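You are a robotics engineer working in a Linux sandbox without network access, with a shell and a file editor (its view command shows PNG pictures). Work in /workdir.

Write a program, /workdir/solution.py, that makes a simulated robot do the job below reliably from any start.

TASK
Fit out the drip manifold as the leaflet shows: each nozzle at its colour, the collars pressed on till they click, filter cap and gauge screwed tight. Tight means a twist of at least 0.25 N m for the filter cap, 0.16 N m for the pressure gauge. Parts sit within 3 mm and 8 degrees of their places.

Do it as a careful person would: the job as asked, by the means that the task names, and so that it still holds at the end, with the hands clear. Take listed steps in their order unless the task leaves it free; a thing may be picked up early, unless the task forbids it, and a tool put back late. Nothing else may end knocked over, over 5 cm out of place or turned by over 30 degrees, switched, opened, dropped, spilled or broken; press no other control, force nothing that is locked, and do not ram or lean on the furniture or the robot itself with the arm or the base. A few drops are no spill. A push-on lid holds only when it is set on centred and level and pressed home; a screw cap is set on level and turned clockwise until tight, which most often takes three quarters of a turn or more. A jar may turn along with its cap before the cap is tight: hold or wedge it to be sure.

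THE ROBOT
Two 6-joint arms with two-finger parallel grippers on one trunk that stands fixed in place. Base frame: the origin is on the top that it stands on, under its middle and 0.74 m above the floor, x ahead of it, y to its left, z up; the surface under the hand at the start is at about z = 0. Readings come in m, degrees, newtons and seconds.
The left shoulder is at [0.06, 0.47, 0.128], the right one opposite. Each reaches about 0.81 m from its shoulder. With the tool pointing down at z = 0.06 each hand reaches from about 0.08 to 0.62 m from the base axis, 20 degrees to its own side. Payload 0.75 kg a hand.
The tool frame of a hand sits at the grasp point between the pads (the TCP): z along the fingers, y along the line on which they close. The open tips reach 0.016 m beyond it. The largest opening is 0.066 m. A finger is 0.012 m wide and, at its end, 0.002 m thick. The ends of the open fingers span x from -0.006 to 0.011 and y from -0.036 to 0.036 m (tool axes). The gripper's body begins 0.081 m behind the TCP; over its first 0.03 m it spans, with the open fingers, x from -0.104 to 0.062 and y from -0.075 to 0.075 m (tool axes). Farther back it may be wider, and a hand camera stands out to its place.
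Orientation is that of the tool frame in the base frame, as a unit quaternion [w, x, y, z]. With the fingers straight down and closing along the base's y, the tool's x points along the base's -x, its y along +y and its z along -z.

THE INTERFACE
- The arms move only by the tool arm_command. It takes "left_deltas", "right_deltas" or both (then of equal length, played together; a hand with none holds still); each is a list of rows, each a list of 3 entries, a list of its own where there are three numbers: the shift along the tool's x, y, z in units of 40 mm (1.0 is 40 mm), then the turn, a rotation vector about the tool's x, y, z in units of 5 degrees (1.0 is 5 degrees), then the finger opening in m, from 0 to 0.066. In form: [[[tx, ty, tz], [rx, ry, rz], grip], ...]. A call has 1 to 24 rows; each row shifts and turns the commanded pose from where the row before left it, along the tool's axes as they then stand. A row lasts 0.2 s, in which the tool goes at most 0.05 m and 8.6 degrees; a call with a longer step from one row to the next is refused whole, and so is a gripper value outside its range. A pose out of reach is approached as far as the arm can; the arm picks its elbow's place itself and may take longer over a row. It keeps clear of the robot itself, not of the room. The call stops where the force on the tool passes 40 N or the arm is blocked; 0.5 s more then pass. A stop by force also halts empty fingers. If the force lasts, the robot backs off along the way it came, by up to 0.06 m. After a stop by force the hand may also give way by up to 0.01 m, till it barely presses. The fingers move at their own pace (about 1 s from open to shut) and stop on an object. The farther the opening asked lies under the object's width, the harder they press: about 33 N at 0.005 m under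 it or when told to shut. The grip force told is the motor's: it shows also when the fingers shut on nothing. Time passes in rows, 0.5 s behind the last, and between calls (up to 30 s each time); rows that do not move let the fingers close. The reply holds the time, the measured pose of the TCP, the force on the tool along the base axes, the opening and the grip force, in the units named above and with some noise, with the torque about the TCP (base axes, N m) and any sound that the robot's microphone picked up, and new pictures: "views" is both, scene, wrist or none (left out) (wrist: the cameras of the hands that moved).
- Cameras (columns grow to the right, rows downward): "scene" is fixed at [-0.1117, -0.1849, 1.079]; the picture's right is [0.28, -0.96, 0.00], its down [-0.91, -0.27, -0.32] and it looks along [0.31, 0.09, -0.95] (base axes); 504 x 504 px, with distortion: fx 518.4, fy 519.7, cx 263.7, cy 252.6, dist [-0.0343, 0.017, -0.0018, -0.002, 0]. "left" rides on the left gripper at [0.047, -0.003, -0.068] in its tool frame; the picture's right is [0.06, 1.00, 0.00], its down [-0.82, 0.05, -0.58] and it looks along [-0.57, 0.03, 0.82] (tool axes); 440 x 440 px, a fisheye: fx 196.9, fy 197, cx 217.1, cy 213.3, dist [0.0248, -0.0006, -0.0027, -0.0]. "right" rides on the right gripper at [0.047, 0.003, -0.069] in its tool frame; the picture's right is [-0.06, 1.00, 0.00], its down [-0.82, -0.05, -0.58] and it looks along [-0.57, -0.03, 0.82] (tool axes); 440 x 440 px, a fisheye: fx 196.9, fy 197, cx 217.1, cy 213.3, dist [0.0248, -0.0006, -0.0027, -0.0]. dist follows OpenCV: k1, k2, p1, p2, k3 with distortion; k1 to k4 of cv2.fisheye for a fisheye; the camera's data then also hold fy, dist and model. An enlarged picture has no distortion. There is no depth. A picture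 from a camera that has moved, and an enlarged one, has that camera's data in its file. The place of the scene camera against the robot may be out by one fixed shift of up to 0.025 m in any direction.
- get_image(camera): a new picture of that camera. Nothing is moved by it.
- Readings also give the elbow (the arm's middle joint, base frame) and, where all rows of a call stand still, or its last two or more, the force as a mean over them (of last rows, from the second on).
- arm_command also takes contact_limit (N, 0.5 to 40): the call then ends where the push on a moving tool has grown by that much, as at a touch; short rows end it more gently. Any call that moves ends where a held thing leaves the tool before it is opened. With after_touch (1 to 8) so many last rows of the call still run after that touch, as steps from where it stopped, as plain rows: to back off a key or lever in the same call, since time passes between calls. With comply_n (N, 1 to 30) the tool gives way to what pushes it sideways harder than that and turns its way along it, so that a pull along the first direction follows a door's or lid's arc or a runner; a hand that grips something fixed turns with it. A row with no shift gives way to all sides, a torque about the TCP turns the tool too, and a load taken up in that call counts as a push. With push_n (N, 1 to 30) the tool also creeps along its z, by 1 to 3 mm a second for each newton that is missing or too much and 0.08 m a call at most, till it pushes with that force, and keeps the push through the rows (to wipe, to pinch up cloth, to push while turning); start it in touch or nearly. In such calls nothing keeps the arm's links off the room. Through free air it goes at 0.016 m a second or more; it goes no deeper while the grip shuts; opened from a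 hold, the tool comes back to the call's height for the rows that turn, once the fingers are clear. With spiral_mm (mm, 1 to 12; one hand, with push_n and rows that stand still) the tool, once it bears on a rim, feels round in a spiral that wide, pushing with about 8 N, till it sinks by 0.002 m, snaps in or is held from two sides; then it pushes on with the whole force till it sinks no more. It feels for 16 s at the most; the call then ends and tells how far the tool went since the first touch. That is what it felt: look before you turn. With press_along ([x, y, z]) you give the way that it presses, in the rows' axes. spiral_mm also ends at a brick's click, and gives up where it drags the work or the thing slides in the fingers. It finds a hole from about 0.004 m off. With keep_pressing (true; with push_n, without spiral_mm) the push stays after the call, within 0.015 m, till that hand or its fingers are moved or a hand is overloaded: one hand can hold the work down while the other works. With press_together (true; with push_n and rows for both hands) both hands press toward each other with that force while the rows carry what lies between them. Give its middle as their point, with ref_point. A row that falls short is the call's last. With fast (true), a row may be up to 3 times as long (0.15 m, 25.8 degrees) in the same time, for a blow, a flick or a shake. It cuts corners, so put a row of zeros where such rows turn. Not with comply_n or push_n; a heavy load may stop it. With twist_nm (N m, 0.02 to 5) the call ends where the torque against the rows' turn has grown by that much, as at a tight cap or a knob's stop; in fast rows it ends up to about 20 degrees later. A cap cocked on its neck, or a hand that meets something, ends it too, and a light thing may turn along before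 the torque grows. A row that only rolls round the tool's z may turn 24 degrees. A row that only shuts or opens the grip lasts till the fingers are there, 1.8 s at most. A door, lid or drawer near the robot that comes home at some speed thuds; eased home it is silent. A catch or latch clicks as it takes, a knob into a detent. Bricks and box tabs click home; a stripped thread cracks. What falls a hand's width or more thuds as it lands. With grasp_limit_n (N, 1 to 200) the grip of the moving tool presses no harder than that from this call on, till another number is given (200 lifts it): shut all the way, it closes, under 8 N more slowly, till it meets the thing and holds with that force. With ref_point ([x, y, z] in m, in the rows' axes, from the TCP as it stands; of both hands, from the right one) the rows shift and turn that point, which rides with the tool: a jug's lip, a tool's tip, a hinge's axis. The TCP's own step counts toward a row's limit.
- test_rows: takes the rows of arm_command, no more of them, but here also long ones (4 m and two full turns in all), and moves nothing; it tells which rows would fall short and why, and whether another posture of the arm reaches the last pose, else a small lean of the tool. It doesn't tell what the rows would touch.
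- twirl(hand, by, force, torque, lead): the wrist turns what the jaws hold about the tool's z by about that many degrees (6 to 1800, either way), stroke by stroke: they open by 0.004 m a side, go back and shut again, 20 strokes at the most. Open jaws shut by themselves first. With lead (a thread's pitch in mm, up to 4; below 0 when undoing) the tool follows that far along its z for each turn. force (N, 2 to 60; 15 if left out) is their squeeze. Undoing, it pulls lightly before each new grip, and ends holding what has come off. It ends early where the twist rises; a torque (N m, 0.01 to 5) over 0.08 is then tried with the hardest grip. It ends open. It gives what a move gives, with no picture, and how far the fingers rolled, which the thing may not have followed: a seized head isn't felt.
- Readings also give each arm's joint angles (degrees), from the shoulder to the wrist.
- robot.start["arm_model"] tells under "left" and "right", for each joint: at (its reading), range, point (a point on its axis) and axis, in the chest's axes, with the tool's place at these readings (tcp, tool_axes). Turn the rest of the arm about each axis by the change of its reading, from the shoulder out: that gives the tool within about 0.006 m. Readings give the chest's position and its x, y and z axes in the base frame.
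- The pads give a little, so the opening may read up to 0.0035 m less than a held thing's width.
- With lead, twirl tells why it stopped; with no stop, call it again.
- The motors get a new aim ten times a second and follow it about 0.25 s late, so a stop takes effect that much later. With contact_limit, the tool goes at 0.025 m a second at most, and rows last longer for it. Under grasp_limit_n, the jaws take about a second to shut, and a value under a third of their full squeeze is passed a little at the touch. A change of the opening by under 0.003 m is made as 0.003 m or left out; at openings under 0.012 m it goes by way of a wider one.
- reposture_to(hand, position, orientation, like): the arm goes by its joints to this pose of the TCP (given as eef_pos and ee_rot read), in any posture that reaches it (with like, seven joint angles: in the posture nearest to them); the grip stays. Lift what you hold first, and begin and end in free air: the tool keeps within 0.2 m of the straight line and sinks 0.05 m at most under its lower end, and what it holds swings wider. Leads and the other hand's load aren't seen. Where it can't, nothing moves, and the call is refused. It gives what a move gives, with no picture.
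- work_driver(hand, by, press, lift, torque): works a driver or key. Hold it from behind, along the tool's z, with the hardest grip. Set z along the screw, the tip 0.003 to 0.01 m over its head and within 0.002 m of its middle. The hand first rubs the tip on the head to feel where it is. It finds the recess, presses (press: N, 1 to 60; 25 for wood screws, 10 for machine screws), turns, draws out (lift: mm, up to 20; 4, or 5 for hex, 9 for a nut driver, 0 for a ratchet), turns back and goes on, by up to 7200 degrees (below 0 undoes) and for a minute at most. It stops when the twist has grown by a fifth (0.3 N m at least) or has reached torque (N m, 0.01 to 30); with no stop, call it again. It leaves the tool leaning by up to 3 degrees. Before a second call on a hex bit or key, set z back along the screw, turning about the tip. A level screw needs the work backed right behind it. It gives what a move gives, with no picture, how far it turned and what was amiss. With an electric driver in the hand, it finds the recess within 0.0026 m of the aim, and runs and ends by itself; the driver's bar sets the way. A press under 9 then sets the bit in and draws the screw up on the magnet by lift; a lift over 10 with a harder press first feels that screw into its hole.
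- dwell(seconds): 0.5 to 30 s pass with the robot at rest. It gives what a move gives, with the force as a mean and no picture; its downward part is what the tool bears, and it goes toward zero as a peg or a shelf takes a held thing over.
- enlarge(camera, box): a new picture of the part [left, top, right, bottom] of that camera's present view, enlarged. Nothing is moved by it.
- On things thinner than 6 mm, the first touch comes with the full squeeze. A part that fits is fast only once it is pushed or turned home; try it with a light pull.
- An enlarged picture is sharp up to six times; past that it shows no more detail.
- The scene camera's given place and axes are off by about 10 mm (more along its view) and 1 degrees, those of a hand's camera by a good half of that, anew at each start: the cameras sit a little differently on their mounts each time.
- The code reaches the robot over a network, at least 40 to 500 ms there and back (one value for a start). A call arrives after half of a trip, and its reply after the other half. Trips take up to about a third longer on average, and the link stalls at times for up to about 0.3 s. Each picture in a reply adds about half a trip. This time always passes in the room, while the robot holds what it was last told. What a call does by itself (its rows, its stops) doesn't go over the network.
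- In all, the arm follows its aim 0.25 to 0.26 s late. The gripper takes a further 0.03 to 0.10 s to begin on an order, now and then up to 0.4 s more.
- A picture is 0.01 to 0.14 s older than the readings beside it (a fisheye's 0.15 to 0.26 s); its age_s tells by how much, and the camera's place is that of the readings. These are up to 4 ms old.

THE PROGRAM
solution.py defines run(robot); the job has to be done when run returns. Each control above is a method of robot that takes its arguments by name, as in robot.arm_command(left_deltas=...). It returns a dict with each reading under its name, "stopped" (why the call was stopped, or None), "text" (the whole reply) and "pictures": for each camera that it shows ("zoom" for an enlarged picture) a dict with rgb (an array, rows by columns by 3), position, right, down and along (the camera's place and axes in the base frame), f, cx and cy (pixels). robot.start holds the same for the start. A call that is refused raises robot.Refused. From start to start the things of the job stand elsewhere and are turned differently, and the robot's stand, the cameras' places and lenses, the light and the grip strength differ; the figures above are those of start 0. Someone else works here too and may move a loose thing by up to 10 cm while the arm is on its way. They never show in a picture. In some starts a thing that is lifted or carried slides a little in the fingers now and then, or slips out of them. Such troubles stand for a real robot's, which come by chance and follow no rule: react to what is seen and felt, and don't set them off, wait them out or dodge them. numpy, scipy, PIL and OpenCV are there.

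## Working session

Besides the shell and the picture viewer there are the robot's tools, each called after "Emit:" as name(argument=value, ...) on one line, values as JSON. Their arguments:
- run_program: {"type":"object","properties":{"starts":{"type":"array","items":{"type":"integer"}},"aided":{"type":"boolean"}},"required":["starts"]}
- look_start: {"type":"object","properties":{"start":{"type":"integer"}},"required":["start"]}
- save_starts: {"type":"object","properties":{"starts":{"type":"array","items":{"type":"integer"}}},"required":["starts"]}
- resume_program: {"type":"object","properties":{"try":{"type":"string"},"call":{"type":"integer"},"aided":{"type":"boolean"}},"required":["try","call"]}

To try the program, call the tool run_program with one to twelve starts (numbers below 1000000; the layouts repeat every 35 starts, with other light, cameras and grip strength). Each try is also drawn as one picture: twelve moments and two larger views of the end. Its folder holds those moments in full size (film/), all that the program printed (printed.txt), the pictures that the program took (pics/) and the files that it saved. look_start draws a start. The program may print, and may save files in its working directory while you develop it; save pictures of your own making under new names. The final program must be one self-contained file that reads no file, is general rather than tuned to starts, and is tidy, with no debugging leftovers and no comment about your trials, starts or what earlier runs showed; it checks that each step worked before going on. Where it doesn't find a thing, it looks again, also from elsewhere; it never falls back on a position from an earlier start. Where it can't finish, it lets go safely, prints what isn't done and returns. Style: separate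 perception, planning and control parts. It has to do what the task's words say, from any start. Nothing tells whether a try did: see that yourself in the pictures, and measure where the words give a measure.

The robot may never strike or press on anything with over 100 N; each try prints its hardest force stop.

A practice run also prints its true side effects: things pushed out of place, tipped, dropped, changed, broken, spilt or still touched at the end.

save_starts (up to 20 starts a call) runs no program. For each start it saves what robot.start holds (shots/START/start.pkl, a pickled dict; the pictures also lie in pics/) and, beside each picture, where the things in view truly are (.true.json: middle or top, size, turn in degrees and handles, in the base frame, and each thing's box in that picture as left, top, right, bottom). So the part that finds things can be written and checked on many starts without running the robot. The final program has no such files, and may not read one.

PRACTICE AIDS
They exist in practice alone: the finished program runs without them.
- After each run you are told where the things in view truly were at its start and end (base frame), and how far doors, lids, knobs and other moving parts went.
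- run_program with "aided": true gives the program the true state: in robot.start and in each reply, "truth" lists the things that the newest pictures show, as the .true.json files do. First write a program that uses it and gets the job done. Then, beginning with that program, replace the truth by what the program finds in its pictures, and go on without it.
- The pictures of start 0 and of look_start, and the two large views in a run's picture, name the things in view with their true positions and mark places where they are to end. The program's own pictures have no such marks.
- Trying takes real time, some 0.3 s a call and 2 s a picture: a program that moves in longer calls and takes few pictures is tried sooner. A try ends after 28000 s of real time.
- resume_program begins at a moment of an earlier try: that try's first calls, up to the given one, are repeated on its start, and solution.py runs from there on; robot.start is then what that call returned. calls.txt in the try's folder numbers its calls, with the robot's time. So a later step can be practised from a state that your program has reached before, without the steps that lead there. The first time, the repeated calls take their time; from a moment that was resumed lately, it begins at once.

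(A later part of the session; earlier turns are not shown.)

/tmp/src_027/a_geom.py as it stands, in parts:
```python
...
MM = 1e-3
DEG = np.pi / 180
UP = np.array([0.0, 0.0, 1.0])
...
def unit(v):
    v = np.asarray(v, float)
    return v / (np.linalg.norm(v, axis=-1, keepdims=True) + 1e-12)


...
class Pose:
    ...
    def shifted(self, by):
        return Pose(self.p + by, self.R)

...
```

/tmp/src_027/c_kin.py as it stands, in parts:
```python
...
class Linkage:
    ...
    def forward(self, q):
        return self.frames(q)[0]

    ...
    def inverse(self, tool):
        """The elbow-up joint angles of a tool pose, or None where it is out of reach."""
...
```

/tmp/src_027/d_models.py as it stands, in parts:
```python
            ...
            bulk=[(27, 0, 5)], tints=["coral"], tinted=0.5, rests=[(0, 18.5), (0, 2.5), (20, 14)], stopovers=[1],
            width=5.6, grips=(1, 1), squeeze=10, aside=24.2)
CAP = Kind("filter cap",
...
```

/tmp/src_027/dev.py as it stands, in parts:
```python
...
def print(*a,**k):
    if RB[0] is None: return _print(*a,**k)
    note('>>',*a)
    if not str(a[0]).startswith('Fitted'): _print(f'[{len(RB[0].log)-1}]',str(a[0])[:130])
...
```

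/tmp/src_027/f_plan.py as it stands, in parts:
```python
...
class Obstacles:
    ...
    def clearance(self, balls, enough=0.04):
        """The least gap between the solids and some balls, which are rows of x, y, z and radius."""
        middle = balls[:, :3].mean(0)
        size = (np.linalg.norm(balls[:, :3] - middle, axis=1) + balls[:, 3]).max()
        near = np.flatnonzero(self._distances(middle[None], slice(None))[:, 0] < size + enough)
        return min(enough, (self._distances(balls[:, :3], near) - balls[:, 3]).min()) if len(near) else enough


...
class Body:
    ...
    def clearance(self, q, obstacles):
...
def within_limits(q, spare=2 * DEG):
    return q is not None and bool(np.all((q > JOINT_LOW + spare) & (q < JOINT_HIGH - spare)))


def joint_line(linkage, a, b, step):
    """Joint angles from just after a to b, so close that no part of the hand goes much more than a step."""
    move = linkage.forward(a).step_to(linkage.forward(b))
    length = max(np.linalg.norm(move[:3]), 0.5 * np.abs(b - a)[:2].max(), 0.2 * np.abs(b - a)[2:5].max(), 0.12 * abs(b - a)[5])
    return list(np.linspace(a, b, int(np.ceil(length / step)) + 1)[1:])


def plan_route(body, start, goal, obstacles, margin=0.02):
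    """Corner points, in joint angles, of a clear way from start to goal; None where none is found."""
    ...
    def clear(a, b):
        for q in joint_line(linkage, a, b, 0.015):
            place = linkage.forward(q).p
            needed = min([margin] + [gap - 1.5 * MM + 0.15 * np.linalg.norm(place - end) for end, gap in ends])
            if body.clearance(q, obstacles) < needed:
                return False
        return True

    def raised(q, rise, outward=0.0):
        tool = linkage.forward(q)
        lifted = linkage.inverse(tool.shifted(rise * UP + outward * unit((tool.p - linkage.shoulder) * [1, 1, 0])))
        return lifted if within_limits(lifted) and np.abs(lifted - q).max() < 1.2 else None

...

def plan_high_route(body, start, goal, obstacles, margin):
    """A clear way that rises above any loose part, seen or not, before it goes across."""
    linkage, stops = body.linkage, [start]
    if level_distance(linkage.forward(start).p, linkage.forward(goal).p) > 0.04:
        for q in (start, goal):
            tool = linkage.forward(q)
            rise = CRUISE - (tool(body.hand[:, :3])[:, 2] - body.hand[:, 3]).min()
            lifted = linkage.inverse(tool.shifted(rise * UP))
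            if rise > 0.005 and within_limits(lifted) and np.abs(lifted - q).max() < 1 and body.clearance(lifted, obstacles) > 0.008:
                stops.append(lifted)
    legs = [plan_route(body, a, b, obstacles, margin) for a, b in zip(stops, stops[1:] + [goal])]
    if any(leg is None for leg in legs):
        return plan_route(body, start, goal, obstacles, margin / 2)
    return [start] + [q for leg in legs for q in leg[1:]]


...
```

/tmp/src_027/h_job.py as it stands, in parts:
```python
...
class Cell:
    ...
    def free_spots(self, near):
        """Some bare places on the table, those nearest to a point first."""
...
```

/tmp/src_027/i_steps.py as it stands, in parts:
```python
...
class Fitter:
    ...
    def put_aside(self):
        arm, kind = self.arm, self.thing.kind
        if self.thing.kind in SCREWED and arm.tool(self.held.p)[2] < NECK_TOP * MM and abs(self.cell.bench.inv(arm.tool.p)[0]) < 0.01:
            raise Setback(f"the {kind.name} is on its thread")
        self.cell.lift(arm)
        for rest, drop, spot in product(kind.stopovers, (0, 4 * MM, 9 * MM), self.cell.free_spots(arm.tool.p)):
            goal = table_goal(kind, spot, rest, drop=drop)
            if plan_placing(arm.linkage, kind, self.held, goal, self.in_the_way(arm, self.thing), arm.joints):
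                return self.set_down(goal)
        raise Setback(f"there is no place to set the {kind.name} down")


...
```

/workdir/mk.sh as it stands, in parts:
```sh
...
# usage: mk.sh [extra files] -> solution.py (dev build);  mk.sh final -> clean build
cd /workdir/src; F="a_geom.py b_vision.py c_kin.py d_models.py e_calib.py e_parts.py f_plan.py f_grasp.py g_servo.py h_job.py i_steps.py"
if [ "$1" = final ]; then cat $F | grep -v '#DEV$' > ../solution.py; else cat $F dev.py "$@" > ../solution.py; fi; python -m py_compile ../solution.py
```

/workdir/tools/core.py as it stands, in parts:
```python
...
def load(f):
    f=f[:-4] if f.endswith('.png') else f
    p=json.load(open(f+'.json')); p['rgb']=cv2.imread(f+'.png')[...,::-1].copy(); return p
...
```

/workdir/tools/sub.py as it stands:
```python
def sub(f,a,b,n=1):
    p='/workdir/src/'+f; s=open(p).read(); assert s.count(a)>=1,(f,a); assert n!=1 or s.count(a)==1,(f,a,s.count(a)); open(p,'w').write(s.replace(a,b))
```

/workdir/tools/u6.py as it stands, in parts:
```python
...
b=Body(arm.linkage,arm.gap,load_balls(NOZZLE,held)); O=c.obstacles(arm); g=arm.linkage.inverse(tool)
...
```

```bash
cd /workdir; cat src/a_geom.py src/c_kin.py; ls runs | tail -30
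```

```text
import copy
from collections import Counter
from itertools import product

import cv2
import numpy as np
from scipy.optimize import least_squares
from scipy.spatial.transform import Rotation

MM = 1e-3
DEG = np.pi / 180
UP = np.array([0.0, 0.0, 1.0])


# ----------------------------------------------------------------------------
# Geometry
# ----------------------------------------------------------------------------

def unit(v):
    v = np.asarray(v, float)
    return v / (np.linalg.norm(v, axis=-1, keepdims=True) + 1e-12)


def turn(vector):
    """Rotation matrix of a rotation vector."""
    return cv2.Rodrigues(np.asarray(vector, float))[0]


def turn_vector(matrix):
    return Rotation.from_matrix(matrix).as_rotvec()


def turn_between(a, b):
    """The shortest rotation that takes direction a to direction b."""
    axis = np.cross(unit(a), unit(b))
    if np.linalg.norm(axis) < 1e-9:
        axis = np.cross(a, [0.3, 0.5, 0.8])
    return turn(unit(axis) * angle_between(a, b))


def angle_between(a, b):
    return float(np.arccos(np.clip(unit(a) @ unit(b), -1, 1)))


class Pose:
    """A rigid frame: origin p and axes R (as columns)."""

    def __init__(self, p=(0, 0, 0), R=np.eye(3)):
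        self.p = np.array(p, float)
        self.R = np.array(R, float)

    def __matmul__(self, other):
        return Pose(self.p + self.R @ other.p, self.R @ other.R)

    def __call__(self, points):
        return np.asarray(points, float) @ self.R.T + self.p

    @property
    def inv(self):
        return Pose(-self.R.T @ self.p, self.R.T)

    @property
    def axis(self):
        return self.R[:, 2]

    def shifted(self, by):
        return Pose(self.p + by, self.R)

    def nudged(self, step):
        """Shifted by step[:3] and turned about its origin by step[3:], both in the outer axes."""
        return Pose(self.p + step[:3], turn(step[3:]) @ self.R)

    def step_to(self, other):
        return np.r_[other.p - self.p, turn_vector(other.R @ self.R.T)]


def pose_along(p, axis):
    return Pose(p, turn_between(UP, axis))


def aligned(pose, y):
    """The same origin and z, with y as near as can be to a direction: the spin of a round part means nothing."""
    x = unit(np.cross(y, pose.axis))
    return Pose(pose.p, np.c_[x, np.cross(pose.axis, x), pose.axis])


def level_distance(a, b):
    return float(np.hypot(*np.subtract(a, b)[:2]))


# ----------------------------------------------------------------------------
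# The robot's build
# ----------------------------------------------------------------------------

OPEN = 0.066
TIP = 0.0164                    # the fingertips, beyond the TCP
PAD = np.array([0.0032, 0.0, TIP])      # midway between the fingertips
UPPER_ARM = np.array([0.0596, 0.0, 0.3])
FOREARM, HAND = 0.3, 0.2
FLANGE = np.array([[0.0, 0, 1], [0, 1, 0], [-1, 0, 0]])
JOINT_LOW = np.array([-170, -100, 6, -150, 14, -170]) * DEG
JOINT_HIGH = np.array([170, 66, 170, 150, 120, 170]) * DEG


def about(axis, angle):
    c, s = np.cos(angle), np.sin(angle)
    return np.array({"x": [[1, 0, 0], [0, c, -s], [0, s, c]],
                     "y": [[c, 0, s], [0, 1, 0], [-s, 0, c]],
                     "z": [[c, -s, 0], [s, c, 0], [0, 0, 1]]}[axis], float)


def tool_axes(yaw, lean=0.0, roll=0.0):
    """Fingers down and closing along y, then turned by yaw; with a lean they point away from the camera's side."""
    return about("z", yaw) @ np.diag([-1.0, 1, -1]) @ about("y", -lean) @ about("x", roll)


class Linkage:
    """The kinematics of one arm, in its six moving joints."""

    def __init__(self, side, start):
        self.sign = 1 if side == "right" else -1
        self.shoulder = np.array(start["chest position"]).round(3) + start["arm_model"][side]["point"][1]

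    def frames(self, q):
        """The tool's pose, and a point on each joint's axis with that axis."""
        waist = about("z", self.sign * q[0])
        upper = waist @ about("y", q[1])
        elbow = self.shoulder + upper @ UPPER_ARM
        fore = upper @ about("y", q[2] - np.pi / 2)
        wrist = elbow + FOREARM * fore[:, 0]
        rolled = fore @ about("x", self.sign * q[3])
        hand = rolled @ about("y", q[4]) @ about("x", self.sign * q[5])
        points = np.array([self.shoulder, self.shoulder, elbow, wrist, wrist, wrist])
        axes = np.array([self.sign * UP, waist[:, 1], waist[:, 1], self.sign * fore[:, 0], rolled[:, 1],
                         self.sign * hand[:, 0]])
        return Pose(wrist + HAND * hand[:, 0], hand @ FLANGE), points, axes

    def forward(self, q):
        return self.frames(q)[0]

    def jacobian(self, q):
        tool, points, axes = self.frames(q)
        return np.vstack([np.cross(axes, tool.p - points).T, axes.T])

    def inverse(self, tool):
        """The elbow-up joint angles of a tool pose, or None where it is out of reach."""
        x, y, z = tool.p - HAND * tool.axis - self.shoulder
        reach, upper = np.linalg.norm([x, y, z]), np.linalg.norm(UPPER_ARM)
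        inner = (upper ** 2 + FOREARM ** 2 - reach ** 2) / (2 * upper * FOREARM)
        if abs(inner) > 0.995:
            return None
        kink = np.arctan2(UPPER_ARM[0], UPPER_ARM[2])
        lift = np.arctan2(np.hypot(x, y), z) - np.arccos((upper ** 2 + reach ** 2 - FOREARM ** 2) / (2 * upper * reach))
        waist, shoulder, elbow = np.arctan2(y, x), lift - kink, np.pi - np.arccos(inner) + kink
        rest = (about("z", waist) @ about("y", shoulder + elbow - np.pi / 2)).T @ tool.R @ FLANGE.T
        return np.array([self.sign * waist, shoulder, elbow, self.sign * np.arctan2(rest[1, 0], -rest[2, 0]),
                         np.arccos(np.clip(rest[0, 0], -1, 1)), self.sign * np.arctan2(rest[0, 1], rest[0, 2])])

    def weight(self, q):
        """The torque, in N m, that the arm's own weight puts on each joint."""
        tool, points, axes = self.frames(q)
        masses = [(1, 0.8, 0.35 * points[1] + 0.65 * points[2]), (2, 0.35, 0.6 * points[2] + 0.4 * points[3]),
                  (3, 0.45, 0.15 * points[2] + 0.85 * points[3]), (5, 0.9, tool([-0.005, 0, -0.115]))]
        torque = np.zeros(6)
        for last, mass, centre in masses:
            arm = centre - points[:last + 1]
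            torque[:last + 1] += 9.81 * mass * (arm[:, 0] * axes[:last + 1, 1] - arm[:, 1] * axes[:last + 1, 0])
        return torque

011_start1
011_start16
012_start1
013_start2
014_start2
015_start2
016_start2
017_start2
018_start2
019_start2
020_start2
021_start1
021_start14
021_start16
021_start7
022_start2
022_start3
023_start0
023_start1
023_start14
023_start7
024_start0
025_start0
026_start0
027_start10
027_start11
027_start13
027_start16
027_start4
027_start8
```

```bash
cd /workdir/tools; cat > e1.py <<'EOF'
from sub import sub
s=open('/workdir/src/f_plan.py').read()
a=s.index('    def raised(q, rise, outward=0.0):'); b=s.index('def plan_high_route')
s=s[:a]+'''    def moved(q, rise, outward=0.0, aside=0.0):
        tool = linkage.forward(q)
        away = unit((tool.p - linkage.shoulder) * [1, 1, 0])
        other = linkage.inverse(tool.shifted(rise * UP + outward * away + aside * np.cross(UP, away)))
        return other if within_limits(other) and np.abs(other - q).max() < 1.2 else None

    def plain_corners():
        yield []
        for rise in (0.04, 0.08, 0.13):
            yield [moved((start + goal) / 2, rise)]
            for outward in (0.0, -0.04, 0.05):
                first, last = moved(start, rise, outward), moved(goal, rise, outward)
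                yield from ([first], [last], [first, last])

    for corners in plain_corners():
        route = [start] + corners + [goal]
        if all(q is not None for q in corners) and all(clear(a, b) for a, b in zip(route, route[1:])):
            return route

    # Ways are grown by chance from both ends till two of them meet.
    chance, trees = np.random.default_rng(0), ([[start]], [[goal]])
    for count in range(500):
        ways, others = trees[count % 2], trees[1 - count % 2]
        way = ways[chance.integers(len(ways))]
        shift = chance.uniform([-0.02, -0.12, -0.12], 0.12) * chance.uniform(0.2, 1)
        q = moved(way[-1] + chance.choice([0, 0.15, 0.4]) * (others[0][0] - way[-1]), *shift)
        if q is not None and clear(way[-1], q):
            ways.append(way + [q])
            other = min(others, key=lambda other: np.abs(other[-1] - q).sum())
            if clear(q, other[-1]):
                return (ways[-1] + other[::-1])[::1 if count % 2 == 0 else -1]
    return None


'''+s[b:]
open('/workdir/src/f_plan.py','w').write(s)
sub('f_plan.py','''        return plan_route(body, start, goal, obstacles, margin / 2)
''','''        return plan_route(body, start, goal, obstacles, margin / 2) or plan_route(body, start, goal, obstacles, 0.004)
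''')
sub('d_models.py','grips=(1, 1), squeeze=10','grips=(1.5, 1.5), squeeze=10')
sub('i_steps.py','product(kind.stopovers, (0, 4 * MM, 9 * MM), self.cell.free_spots(arm.tool.p))','product(kind.stopovers + kind.rests[:1], (0, 4 * MM, 9 * MM), self.cell.free_spots(arm.tool.p))')
EOF
python e1.py
cat >> u6.py <<'EOF'
t=time.time(); r=plan_high_route(b,arm.joints,g,O,.02); print(r and np.array(r)/DEG,time.time()-t)
if r: print([round(b.clearance(q,O)/MM) for x,y in zip(r,r[1:]) for q in joint_line(arm.linkage,x,y,.015)])
EOF
python u6.py
```

```text
[  8.76 -24.04 147.49   8.15  66.15  34.2 ] [41.22  8.98 97.94  8.03 82.14 39.78] 0.0076200062399616915 0.025999999999989736
0 [8, 10, 16, 18]
0.02 [6, 8, 12, 33]
0.04 [3, 6, 10, 27]
0.08 [1, 2, 7, 19]
True 0.07188796997070312
[7, 6, 5, 5, 6, 8, 11, 15, 20, 26, 32, 39, 40, 40, 40, 40, 32, 26, 25, 26]
0.000807422399520874
left [  79.49  -54.42  128.28   -9.6    94.25 -142.04] 0.03836835944829021 [ 0.33 -0.4   0.  ]
[83.54 20.71 85.89  0.   73.41 53.54] 0.015076379008199876 0.015076379008199876 [40, 40, 40, 40, 40, 40, 40, 40, 40, 40, 40, 40, 40, 40, 40, 40, 40, 40, 40, 40, 40, 40, 40, 40, 40, 38, 36, 37, 40, 40, 40, 33, 22, 13, 7, 6, 0, -2, 0, 3, 5, 8, 12, 15]
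[[  79.49  -54.42  128.28   -9.6    94.25 -142.04]
 [  98.76  -53.64  125.12  -13.13  100.24 -124.36]
 [  88.05  -28.72  108.84   -7.48   94.25  -58.46]
 [  75.68    9.8    91.65    0.     78.54   45.68]
 [  83.54   20.71   85.89    0.     73.41   53.54]] 0.4167654514312744
[38, 38, 38, 39, 39, 39, 40, 40, 40, 40, 40, 40, 40, 40, 40, 40, 40, 40, 40, 40, 40, 40, 40, 40, 40, 40, 40, 40, 40, 40, 40, 40, 40, 40, 40, 40, 40, 40, 40, 40, 40, 40, 40, 40, 40, 40, 40, 40, 40, 40, 40, 40, 40, 38, 31, 23, 15]
```

```bash
cd /workdir; grep -n "^\[1[2-6][0-9]\]" runs/027_start13/trace.txt | cut -c1-200; sed -n 140,156p runs/027_start13/calls.txt | cut -c1-140; cat tools/pv.py; cat tools/chk.py
```

```text
36:[124] sink 42.3(0.3,1) 38.0(0.7,1) 34.2(0.8,0) 30.8(1.0,2) 23.5(1.6,2) 16.6(1.2,0) 10.3(1.6,1) 3.4(1.4,1) -1.2(1.0,1)
37:[127] on seat 0.73 138 [ 0.09  0.2   0.24 -0.16 -0.17 -0.02]
38:[127] >> Fitted: filter screen
39:[127] == sealing ring left [325.44 392.53  18.04] 0.20 lean 0.00
40:[129] recognise sealing ring 0.65 157 0.96 [325.79 394.2   17.65] 0.21
41:[132] pick miss [-0.47  0.67 -0.42] [ 11.   0. 130.  -0.  50. 142.]
42:[134] gap 5.40 11.1
43:[137] held 0.69 117 [ 1.16 -0.22 -0.14 -0.46  0.51  0.  ]
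44:[137] bench 0.74 199 [ 0.09 -0.3   0.78]
45:[146] sink 12.5(1.5,0) 6.7(1.1,-1) 3.4(0.8,0) -0.5(0.3,0)
46:[149] on seat 0.71 105 [ -0.74  -1.66   3.7    5.98   8.97 -59.89]
47:[161] sink 14.5(0.4,0) 10.6(0.6,-0) 5.6(0.5,1) 1.7(0.2,0) 1.1(0.9,6)
48:[162] press 5 [-2.8  2.2  8.6] [306.67 164.06  82.42]
49:[166] on seat 0.58 122 [ -0.09  -1.41   6.89  15.24  14.66 -89.17]
140 283.3 s arm_command
141 285.1 s arm_command
142 286.8 s arm_command
143 288.9 s arm_command
144 291.0 s arm_command
145 293.1 s arm_command
146 295.4 s arm_command
147 296.5 s arm_command
148 299.4 s arm_command
149 299.6 s enlarge
150 304.5 s arm_command
151 306.0 s arm_command
152 308.5 s arm_command
153 311.2 s arm_command
154 312.9 s arm_command
155 314.6 s arm_command
156 316.3 s arm_command
# pv.py run cols size call... : montage of the pictures taken at these calls
exec(open('al.py').read())
R=Run(sys.argv[1]); cols,size=int(sys.argv[2]),int(sys.argv[3]); ims=[]
for c in map(int,sys.argv[4:]):
    i=min(range(len(R.pics)),key=lambda i:abs(R.pics[i]['call']-c)); im=cv2.resize(np.clip(load(R.pics[i]['file'])['rgb']*1.5,0,255).astype(np.uint8),(size,size),interpolation=cv2.INTER_AREA)
    cv2.putText(im,str(R.pics[i]['call']),(4,16),0,.55,(255,255,0),1); ims.append(im)
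save('../v/a.png',grid(ims,cols))
# chk.py run... : last true place of each part (from all truths in an aided run) against its seat
import pickle,sys,glob,numpy as np
for r in sys.argv[1:]:
  for d in sorted(glob.glob(f'/workdir/runs/{r}')):
    L=pickle.load(open(d+'/log.pkl','rb')); seen={}
    for i,(n,k,x) in enumerate(L):
        for t in x.get('truth') or []:
            c=t.get('centre')
            if c and c[2]>.06 and any(w in t['name'] for w in('nozzle','collar')) and 'block' not in t['name']: seen[(t['name'].split()[-1],round(c[1]/.046))]=(i,t['name'],c)
    print(d.split('/')[-1],[(i,n.split()[0][0],round(c[1]*1e3),round(c[2]*1e3)) for key,(i,n,c) in sorted(seen.items())])
```

```bash
cd /workdir/tools; sed -n 46,66p ../runs/027_start13/trace.txt | cut -c1-200; python pv.py 027_start13 3 420 149 166 183; python - <<'EOF'
import pickle
L=pickle.load(open('/workdir/runs/027_start13/log.pkl','rb'))
for i,(n,k,d) in enumerate(L[:230]):
    for t in d.get('truth') or []:
        if 'ring' in t['name'] and i>125 and 'rail' not in t['name']: print(i,{a:b for a,b in t.items() if a not in('box',)})
EOF
```

```text
[149] on seat 0.71 105 [ -0.74  -1.66   3.7    5.98   8.97 -59.89]
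[161] sink 14.5(0.4,0) 10.6(0.6,-0) 5.6(0.5,1) 1.7(0.2,0) 1.1(0.9,6)
[162] press 5 [-2.8  2.2  8.6] [306.67 164.06  82.42]
[166] on seat 0.58 122 [ -0.09  -1.41   6.89  15.24  14.66 -89.17]
[175] sink 14.5(0.6,1) 8.3(0.3,1) 2.6(0.7,0) -0.6(0.8,-0)
[176] press 5 [-3.2  2.6 10.9] [306.7  164.08  80.26]
[180] on seat 0.30 107 [-1.42 -0.28  0.49 -1.63  0.46 -0.  ]
[180] >> Trying again: the sealing ring does not sit as it should
[184] recognise sealing ring 0.79 24 1.00 [308.38 156.37  30.84] 13.06
[185] recognise sealing ring 0.22 158 0.06 [341.44  27.68   2.41] 0.03
[190] recognise sealing ring 0.33 55 0.11 [279.42 -14.28  29.77] 20.67
[191] recognise sealing ring 0.53 27 1.00 [273.28 170.37  18.9 ] 0.02
[192] recognise sealing ring 0.21 185 0.03 [337.84   7.74   3.07] 0.03
[215] recognise sealing ring 0.21 167 0.14 [268.37 -66.72  10.9 ] 21.49
[216] recognise sealing ring 0.16 122 0.19 [278.52 -24.23  34.81] 0.02
[217] recognise sealing ring 0.22 128 0.13 [335.58  29.13  29.87] 19.47
[218] recognise sealing ring 0.16 137 0.07 [272.45  90.68  18.25] 0.10
[219] recognise sealing ring 0.19 133 0.09 [271.81 141.1   12.59] 18.50
[220] recognise sealing ring 0.16 140 0.04 [ 337.81 -154.28   18.41] 0.01
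[224] recognise sealing ring 0.20 107 0.18 [269.03 -64.35  14.26] 24.82
[227] recognise sealing ring 0.20 196 0.10 [267.72 -18.61  11.9 ] 18.15
126 {'name': 'sealing ring', 'centre': [0.329, 0.395, 0.019], 'size': [0.054, 0.054, 0.005], 'yaw': -111.0, 'tilt': 0, 'foot_top_z': [0.016, 0.021]}
127 {'name': 'sealing ring', 'centre': [0.329, 0.395, 0.019], 'size': [0.054, 0.054, 0.005], 'yaw': -111.0, 'tilt': 0, 'foot_top_z': [0.016, 0.021]}
128 {'name': 'sealing ring', 'centre': [0.329, 0.395, 0.019], 'size': [0.054, 0.054, 0.005], 'yaw': -111.0, 'tilt': 0, 'foot_top_z': [0.016, 0.021]}
129 {'name': 'sealing ring', 'centre': [0.329, 0.395, 0.019], 'size': [0.054, 0.054, 0.005], 'yaw': -111.0, 'tilt': 0, 'foot_top_z': [0.016, 0.021]}
130 {'name': 'sealing ring', 'centre': [0.329, 0.395, 0.019], 'size': [0.054, 0.054, 0.005], 'yaw': -111.0, 'tilt': 0, 'foot_top_z': [0.016, 0.021]}
131 {'name': 'sealing ring', 'centre': [0.329, 0.395, 0.019], 'size': [0.054, 0.054, 0.005], 'yaw': -111.0, 'tilt': 0, 'foot_top_z': [0.016, 0.021]}
132 {'name': 'sealing ring', 'centre': [0.329, 0.395, 0.019], 'size': [0.054, 0.054, 0.005], 'yaw': -111.0, 'tilt': 0, 'foot_top_z': [0.016, 0.021]}
133 {'name': 'sealing ring', 'centre': [0.329, 0.393, 0.019], 'size': [0.054, 0.054, 0.005], 'yaw': -109.0, 'tilt': 0, 'foot_top_z': [0.016, 0.021]}
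134 {'name': 'sealing ring', 'centre': [0.329, 0.393, 0.019], 'size': [0.054, 0.054, 0.005], 'yaw': -109.0, 'tilt': 0, 'foot_top_z': [0.016, 0.021]}
135 {'name': 'sealing ring', 'centre': [0.327, 0.394, 0.048], 'size': [0.054, 0.054, 0.005], 'yaw': -109.0, 'tilt': 0, 'foot_top_z': [0.045, 0.05]}
136 {'name': 'sealing ring', 'centre': [0.31, 0.164, 0.145], 'size': [0.054, 0.054, 0.005], 'yaw': -139.0, 'tilt': 0, 'foot_top_z': [0.143, 0.148]}
137 {'name': 'sealing ring', 'centre': [0.31, 0.164, 0.145], 'size': [0.054, 0.054, 0.005], 'yaw': -139.0, 'tilt': 0, 'foot_top_z': [0.143, 0.148]}
138 {'name': 'sealing ring', 'centre': [0.31, 0.163, 0.125], 'size': [0.054, 0.054, 0.005], 'yaw': -139.0, 'tilt': 0, 'foot_top_z': [0.122, 0.128]}
139 {'name': 'sealing ring', 'centre': [0.31, 0.164, 0.125], 'size': [0.054, 0.054, 0.005], 'yaw': -139.0, 'tilt': 1, 'foot_top_z': [0.122, 0.128]}
140 {'name': 'sealing ring', 'centre': [0.309, 0.165, 0.125], 'size': [0.054, 0.054, 0.005], 'yaw': -139.0, 'tilt': 1, 'foot_top_z': [0.122, 0.128]}
141 {'name': 'sealing ring', 'centre': [0.309, 0.164, 0.126], 'size': [0.054, 0.054, 0.005], 'yaw': -139.0, 'tilt': 1, 'foot_top_z': [0.123, 0.128]}
142 {'name': 'sealing ring', 'centre': [0.309, 0.164, 0.126], 'size': [0.054, 0.054, 0.005], 'yaw': -139.0, 'tilt': 1, 'foot_top_z': [0.123, 0.129]}
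143 {'name': 'sealing ring', 'centre': [0.31, 0.163, 0.123], 'size': [0.054, 0.054, 0.005], 'yaw': -140.0, 'tilt': 1, 'foot_top_z': [0.12, 0.126]}
144 {'name': 'sealing ring', 'centre': [0.309, 0.165, 0.117], 'size': [0.054, 0.054, 0.005], 'yaw': -140.0, 'tilt': 1, 'foot_top_z': [0.114, 0.12]}
145 {'name': 'sealing ring', 'centre': [0.31, 0.164, 0.114], 'size': [0.054, 0.054, 0.005], 'yaw': -140.0, 'tilt': 1, 'foot_top_z': [0.111, 0.117]}
146 {'name': 'sealing ring', 'centre': [0.309, 0.164, 0.11], 'size': [0.054, 0.054, 0.005], 'yaw': -140.0, 'tilt': 1, 'foot_top_z': [0.107, 0.113]}
147 {'name': 'sealing ring', 'centre': [0.31, 0.161, 0.088], 'size': [0.054, 0.054, 0.005], 'yaw': -151.0, 'tilt': 25, 'foot_top_z': [0.071, 0.106]}
148 {'name': 'sealing ring', 'centre': [0.31, 0.161, 0.088], 'size': [0.054, 0.054, 0.005], 'yaw': -151.0, 'tilt': 25, 'foot_top_z': [0.071, 0.106]}
149 {'name': 'sealing ring', 'centre': [0.31, 0.161, 0.088], 'size': [0.054, 0.054, 0.005], 'yaw': -151.0, 'tilt': 25, 'foot_top_z': [0.071, 0.106]}
150 {'name': 'sealing ring', 'centre': [0.31, 0.161, 0.088], 'size': [0.054, 0.054, 0.005], 'yaw': -151.0, 'tilt': 25, 'foot_top_z': [0.071, 0.106]}
151 {'name': 'sealing ring', 'centre': [0.31, 0.161, 0.088], 'size': [0.054, 0.054, 0.005], 'yaw': -151.0, 'tilt': 25, 'foot_top_z': [0.071, 0.106]}
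152 {'name': 'sealing ring', 'centre': [0.31, 0.161, 0.088], 'size': [0.054, 0.054, 0.005], 'yaw': -151.0, 'tilt': 25, 'foot_top_z': [0.071, 0.106]}
153 {'name': 'sealing ring', 'centre': [0.31, 0.161, 0.088], 'size': [0.054, 0.054, 0.005], 'yaw': -151.0, 'tilt': 25, 'foot_top_z': [0.071, 0.106]}
154 {'name': 'sealing ring', 'centre': [0.31, 0.161, 0.088], 'size': [0.054, 0.054, 0.005], 'yaw': -151.0, 'tilt': 25, 'foot_top_z': [0.071, 0.106]}
155 {'name': 'sealing ring', 'centre': [0.31, 0.161, 0.088], 'size': [0.054, 0.054, 0.005], 'yaw': -151.0, 'tilt': 25, 'foot_top_z': [0.071, 0.106]}
156 {'name': 'sealing ring', 'centre': [0.31, 0.161, 0.088], 'size': [0.054, 0.054, 0.005], 'yaw': -151.0, 'tilt': 25, 'foot_top_z': [0.071, 0.106]}
157 {'name': 'sealing ring', 'centre': [0.31, 0.16, 0.089], 'size': [0.054, 0.054, 0.005], 'yaw': -151.0, 'tilt': 22, 'foot_top_z': [0.073, 0.105]}
158 {'name': 'sealing ring', 'centre': [0.31, 0.16, 0.089], 'size': [0.054, 0.054, 0.005], 'yaw': -151.0, 'tilt': 21, 'foot_top_z': [0.074, 0.105]}
159 {'name': 'sealing ring', 'centre': [0.31, 0.16, 0.089], 'size': [0.054, 0.054, 0.005], 'yaw': -151.0, 'tilt': 22, 'foot_top_z': [0.073, 0.105]}
160 {'name': 'sealing ring', 'centre': [0.31, 0.161, 0.088], 'size': [0.054, 0.054, 0.005], 'yaw': -152.0, 'tilt': 25, 'foot_top_z': [0.071, 0.106]}
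161 {'name': 'sealing ring', 'centre': [0.31, 0.161, 0.088], 'size': [0.054, 0.054, 0.005], 'yaw': -152.0, 'tilt': 25, 'foot_top_z': [0.071, 0.106]}
162 {'name': 'sealing ring', 'centre': [0.31, 0.161, 0.088], 'size': [0.054, 0.054, 0.005], 'yaw': -152.0, 'tilt': 25, 'foot_top_z': [0.071, 0.106]}
163 {'name': 'sealing ring', 'centre': [0.31, 0.161, 0.088], 'size': [0.054, 0.054, 0.005], 'yaw': -152.0, 'tilt': 25, 'foot_top_z': [0.071, 0.106]}
164 {'name': 'sealing ring', 'centre': [0.31, 0.161, 0.088], 'size': [0.054, 0.054, 0.005], 'yaw': -152.0, 'tilt': 25, 'foot_top_z': [0.07, 0.106]}
165 {'name': 'sealing ring', 'centre': [0.31, 0.161, 0.088], 'size': [0.054, 0.054, 0.005], 'yaw': -152.0, 'tilt': 25, 'foot_top_z': [0.07, 0.106]}
166 {'name': 'sealing ring', 'centre': [0.31, 0.161, 0.088], 'size': [0.054, 0.054, 0.005], 'yaw': -152.0, 'tilt': 25, 'foot_top_z': [0.07, 0.106]}
167 {'name': 'sealing ring', 'centre': [0.31, 0.161, 0.088], 'size': [0.054, 0.054, 0.005], 'yaw': -152.0, 'tilt': 25, 'foot_top_z': [0.07, 0.106]}
168 {'name': 'sealing ring', 'centre': [0.31, 0.161, 0.088], 'size': [0.054, 0.054, 0.005], 'yaw': -152.0, 'tilt': 25, 'foot_top_z': [0.07, 0.106]}
169 {'name': 'sealing ring', 'centre': [0.31, 0.161, 0.088], 'size': [0.054, 0.054, 0.005], 'yaw': -152.0, 'tilt': 25, 'foot_top_z': [0.07, 0.106]}
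170 {'name': 'sealing ring', 'centre': [0.31, 0.161, 0.088], 'size': [0.054, 0.054, 0.005], 'yaw': -152.0, 'tilt': 25, 'foot_top_z': [0.07, 0.106]}
171 {'name': 'sealing ring', 'centre': [0.31, 0.161, 0.088], 'size': [0.054, 0.054, 0.005], 'yaw': -152.0, 'tilt': 25, 'foot_top_z': [0.07, 0.106]}
172 {'name': 'sealing ring', 'centre': [0.31, 0.161, 0.088], 'size': [0.054, 0.054, 0.005], 'yaw': -152.0, 'tilt': 25, 'foot_top_z': [0.07, 0.106]}
173 {'name': 'sealing ring', 'centre': [0.31, 0.161, 0.088], 'size': [0.054, 0.054, 0.005], 'yaw': -152.0, 'tilt': 25, 'foot_top_z': [0.07, 0.106]}
174 {'name': 'sealing ring', 'centre': [0.31, 0.161, 0.088], 'size': [0.054, 0.054, 0.005], 'yaw': -152.0, 'tilt': 25, 'foot_top_z': [0.07, 0.106]}
175 {'name': 'sealing ring', 'centre': [0.31, 0.161, 0.088], 'size': [0.054, 0.054, 0.005], 'yaw': -152.0, 'tilt': 25, 'foot_top_z': [0.07, 0.106]}
176 {'name': 'sealing ring', 'centre': [0.31, 0.161, 0.089], 'size': [0.054, 0.054, 0.005], 'yaw': -152.0, 'tilt': 25, 'foot_top_z': [0.07, 0.107]}
177 {'name': 'sealing ring', 'centre': [0.31, 0.161, 0.089], 'size': [0.054, 0.054, 0.005], 'yaw': -152.0, 'tilt': 25, 'foot_top_z': [0.07, 0.107]}
178 {'name': 'sealing ring', 'centre': [0.31, 0.161, 0.089], 'size': [0.054, 0.054, 0.005], 'yaw': -152.0, 'tilt': 25, 'foot_top_z': [0.07, 0.107]}
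179 {'name': 'sealing ring', 'centre': [0.31, 0.161, 0.089], 'size': [0.054, 0.054, 0.005], 'yaw': -152.0, 'tilt': 25, 'foot_top_z': [0.07, 0.107]}
180 {'name': 'sealing ring', 'centre': [0.31, 0.161, 0.089], 'size': [0.054, 0.054, 0.005], 'yaw': -152.0, 'tilt': 25, 'foot_top_z': [0.07, 0.107]}
181 {'name': 'sealing ring', 'centre': [0.31, 0.161, 0.089], 'size': [0.054, 0.054, 0.005], 'yaw': -152.0, 'tilt': 25, 'foot_top_z': [0.07, 0.107]}
182 {'name': 'sealing ring', 'centre': [0.31, 0.161, 0.089], 'size': [0.054, 0.054, 0.005], 'yaw': -152.0, 'tilt': 25, 'foot_top_z': [0.07, 0.107]}
183 {'name': 'sealing ring', 'centre': [0.31, 0.161, 0.089], 'size': [0.054, 0.054, 0.005], 'yaw': -152.0, 'tilt': 25, 'foot_top_z': [0.07, 0.107]}
184 {'name': 'sealing ring', 'centre': [0.31, 0.161, 0.089], 'size': [0.054, 0.054, 0.005], 'yaw': -152.0, 'tilt': 25, 'foot_top_z': [0.07, 0.107]}
185 {'name': 'sealing ring', 'centre': [0.31, 0.161, 0.089], 'size': [0.054, 0.054, 0.005], 'yaw': -152.0, 'tilt': 25, 'foot_top_z': [0.07, 0.107]}
186 {'name': 'sealing ring', 'centre': [0.31, 0.161, 0.089], 'size': [0.054, 0.054, 0.005], 'yaw': -152.0, 'tilt': 25, 'foot_top_z': [0.07, 0.107]}
187 {'name': 'sealing ring', 'centre': [0.31, 0.161, 0.089], 'size': [0.054, 0.054, 0.005], 'yaw': -152.0, 'tilt': 25, 'foot_top_z': [0.07, 0.107]}
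188 {'name': 'sealing ring', 'centre': [0.31, 0.161, 0.089], 'size': [0.054, 0.054, 0.005], 'yaw': -152.0, 'tilt': 25, 'foot_top_z': [0.07, 0.107]}
189 {'name': 'sealing ring', 'centre': [0.31, 0.161, 0.089], 'size': [0.054, 0.054, 0.005], 'yaw': -152.0, 'tilt': 25, 'foot_top_z': [0.07, 0.107]}
190 {'name': 'sealing ring', 'centre': [0.31, 0.161, 0.089], 'size': [0.054, 0.054, 0.005], 'yaw': -152.0, 'tilt': 25, 'foot_top_z': [0.07, 0.107]}
191 {'name': 'sealing ring', 'centre': [0.31, 0.161, 0.089], 'size': [0.054, 0.054, 0.005], 'yaw': -152.0, 'tilt': 25, 'foot_top_z': [0.07, 0.107]}
192 {'name': 'sealing ring', 'centre': [0.31, 0.161, 0.089], 'size': [0.054, 0.054, 0.005], 'yaw': -152.0, 'tilt': 25, 'foot_top_z': [0.07, 0.107]}
193 {'name': 'sealing ring', 'centre': [0.31, 0.161, 0.089], 'size': [0.054, 0.054, 0.005], 'yaw': -152.0, 'tilt': 25, 'foot_top_z': [0.07, 0.107]}
194 {'name': 'sealing ring', 'centre': [0.31, 0.161, 0.089], 'size': [0.054, 0.054, 0.005], 'yaw': -152.0, 'tilt': 25, 'foot_top_z': [0.07, 0.107]}
195 {'name': 'sealing ring', 'centre': [0.31, 0.161, 0.089], 'size': [0.054, 0.054, 0.005], 'yaw': -152.0, 'tilt': 25, 'foot_top_z': [0.07, 0.107]}
196 {'name': 'sealing ring', 'centre': [0.31, 0.161, 0.089], 'size': [0.054, 0.054, 0.005], 'yaw': -152.0, 'tilt': 25, 'foot_top_z': [0.07, 0.107]}
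197 {'name': 'sealing ring', 'centre': [0.31, 0.161, 0.089], 'size': [0.054, 0.054, 0.005], 'yaw': -152.0, 'tilt': 25, 'foot_top_z': [0.07, 0.107]}
198 {'name': 'sealing ring', 'centre': [0.31, 0.161, 0.089], 'size': [0.054, 0.054, 0.005], 'yaw': -152.0, 'tilt': 25, 'foot_top_z': [0.07, 0.107]}
199 {'name': 'sealing ring', 'centre': [0.31, 0.161, 0.089], 'size': [0.054, 0.054, 0.005], 'yaw': -152.0, 'tilt': 25, 'foot_top_z': [0.07, 0.107]}
200 {'name': 'sealing ring', 'centre': [0.31, 0.161, 0.089], 'size': [0.054, 0.054, 0.005], 'yaw': -152.0, 'tilt': 25, 'foot_top_z': [0.07, 0.107]}
201 {'name': 'sealing ring', 'centre': [0.31, 0.161, 0.089], 'size': [0.054, 0.054, 0.005], 'yaw': -152.0, 'tilt': 25, 'foot_top_z': [0.07, 0.107]}
202 {'name': 'sealing ring', 'centre': [0.31, 0.161, 0.089], 'size': [0.054, 0.054, 0.005], 'yaw': -152.0, 'tilt': 25, 'foot_top_z': [0.07, 0.107]}
203 {'name': 'sealing ring', 'centre': [0.31, 0.161, 0.089], 'size': [0.054, 0.054, 0.005], 'yaw': -152.0, 'tilt': 25, 'foot_top_z': [0.07, 0.107]}
204 {'name': 'sealing ring', 'centre': [0.31, 0.161, 0.089], 'size': [0.054, 0.054, 0.005], 'yaw': -152.0, 'tilt': 25, 'foot_top_z': [0.07, 0.107]}
205 {'name': 'sealing ring', 'centre': [0.31, 0.161, 0.089], 'size': [0.054, 0.054, 0.005], 'yaw': -152.0, 'tilt': 25, 'foot_top_z': [0.07, 0.107]}
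206 {'name': 'sealing ring', 'centre': [0.31, 0.161, 0.089], 'size': [0.054, 0.054, 0.005], 'yaw': -152.0, 'tilt': 25, 'foot_top_z': [0.07, 0.107]}
207 {'name': 'sealing ring', 'centre': [0.31, 0.161, 0.089], 'size': [0.054, 0.054, 0.005], 'yaw': -152.0, 'tilt': 25, 'foot_top_z': [0.07, 0.107]}
208 {'name': 'sealing ring', 'centre': [0.31, 0.161, 0.089], 'size': [0.054, 0.054, 0.005], 'yaw': -152.0, 'tilt': 25, 'foot_top_z': [0.07, 0.107]}
209 {'name': 'sealing ring', 'centre': [0.31, 0.161, 0.089], 'size': [0.054, 0.054, 0.005], 'yaw': -152.0, 'tilt': 25, 'foot_top_z': [0.07, 0.107]}
210 {'name': 'sealing ring', 'centre': [0.31, 0.161, 0.089], 'size': [0.054, 0.054, 0.005], 'yaw': -152.0, 'tilt': 25, 'foot_top_z': [0.07, 0.107]}
211 {'name': 'sealing ring', 'centre': [0.31, 0.161, 0.089], 'size': [0.054, 0.054, 0.005], 'yaw': -152.0, 'tilt': 25, 'foot_top_z': [0.07, 0.107]}
212 {'name': 'sealing ring', 'centre': [0.31, 0.161, 0.089], 'size': [0.054, 0.054, 0.005], 'yaw': -152.0, 'tilt': 25, 'foot_top_z': [0.07, 0.107]}
213 {'name': 'sealing ring', 'centre': [0.31, 0.161, 0.089], 'size': [0.054, 0.054, 0.005], 'yaw': -152.0, 'tilt': 25, 'foot_top_z': [0.07, 0.107]}
214 {'name': 'sealing ring', 'centre': [0.31, 0.161, 0.089], 'size': [0.054, 0.054, 0.005], 'yaw': -152.0, 'tilt': 25, 'foot_top_z': [0.07, 0.107]}
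215 {'name': 'sealing ring', 'centre': [0.31, 0.161, 0.089], 'size': [0.054, 0.054, 0.005], 'yaw': -152.0, 'tilt': 25, 'foot_top_z': [0.07, 0.107]}
216 {'name': 'sealing ring', 'centre': [0.31, 0.161, 0.089], 'size': [0.054, 0.054, 0.005], 'yaw': -152.0, 'tilt': 25, 'foot_top_z': [0.07, 0.107]}
217 {'name': 'sealing ring', 'centre': [0.31, 0.161, 0.089], 'size': [0.054, 0.054, 0.005], 'yaw': -152.0, 'tilt': 25, 'foot_top_z': [0.07, 0.107]}
218 {'name': 'sealing ring', 'centre': [0.31, 0.161, 0.089], 'size': [0.054, 0.054, 0.005], 'yaw': -152.0, 'tilt': 25, 'foot_top_z': [0.07, 0.107]}
219 {'name': 'sealing ring', 'centre': [0.31, 0.161, 0.089], 'size': [0.054, 0.054, 0.005], 'yaw': -152.0, 'tilt': 25, 'foot_top_z': [0.07, 0.107]}
220 {'name': 'sealing ring', 'centre': [0.31, 0.161, 0.089], 'size': [0.054, 0.054, 0.005], 'yaw': -152.0, 'tilt': 25, 'foot_top_z': [0.07, 0.107]}
221 {'name': 'sealing ring', 'centre': [0.31, 0.161, 0.089], 'size': [0.054, 0.054, 0.005], 'yaw': -152.0, 'tilt': 25, 'foot_top_z': [0.07, 0.107]}
222 {'name': 'sealing ring', 'centre': [0.31, 0.161, 0.089], 'size': [0.054, 0.054, 0.005], 'yaw': -152.0, 'tilt': 25, 'foot_top_z': [0.07, 0.107]}
223 {'name': 'sealing ring', 'centre': [0.31, 0.161, 0.089], 'size': [0.054, 0.054, 0.005], 'yaw': -152.0, 'tilt': 25, 'foot_top_z': [0.07, 0.107]}
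224 {'name': 'sealing ring', 'centre': [0.31, 0.161, 0.089], 'size': [0.054, 0.054, 0.005], 'yaw': -152.0, 'tilt': 25, 'foot_top_z': [0.07, 0.107]}
225 {'name': 'sealing ring', 'centre': [0.31, 0.161, 0.089], 'size': [0.054, 0.054, 0.005], 'yaw': -152.0, 'tilt': 25, 'foot_top_z': [0.07, 0.107]}
226 {'name': 'sealing ring', 'centre': [0.31, 0.161, 0.089], 'size': [0.054, 0.054, 0.005], 'yaw': -152.0, 'tilt': 25, 'foot_top_z': [0.07, 0.107]}
227 {'name': 'sealing ring', 'centre': [0.31, 0.161, 0.089], 'size': [0.054, 0.054, 0.005], 'yaw': -152.0, 'tilt': 25, 'foot_top_z': [0.07, 0.107]}
228 {'name': 'sealing ring', 'centre': [0.31, 0.161, 0.089], 'size': [0.054, 0.054, 0.005], 'yaw': -152.0, 'tilt': 25, 'foot_top_z': [0.07, 0.107]}
229 {'name': 'sealing ring', 'centre': [0.31, 0.161, 0.089], 'size': [0.054, 0.054, 0.005], 'yaw': -152.0, 'tilt': 25, 'foot_top_z': [0.07, 0.107]}
```

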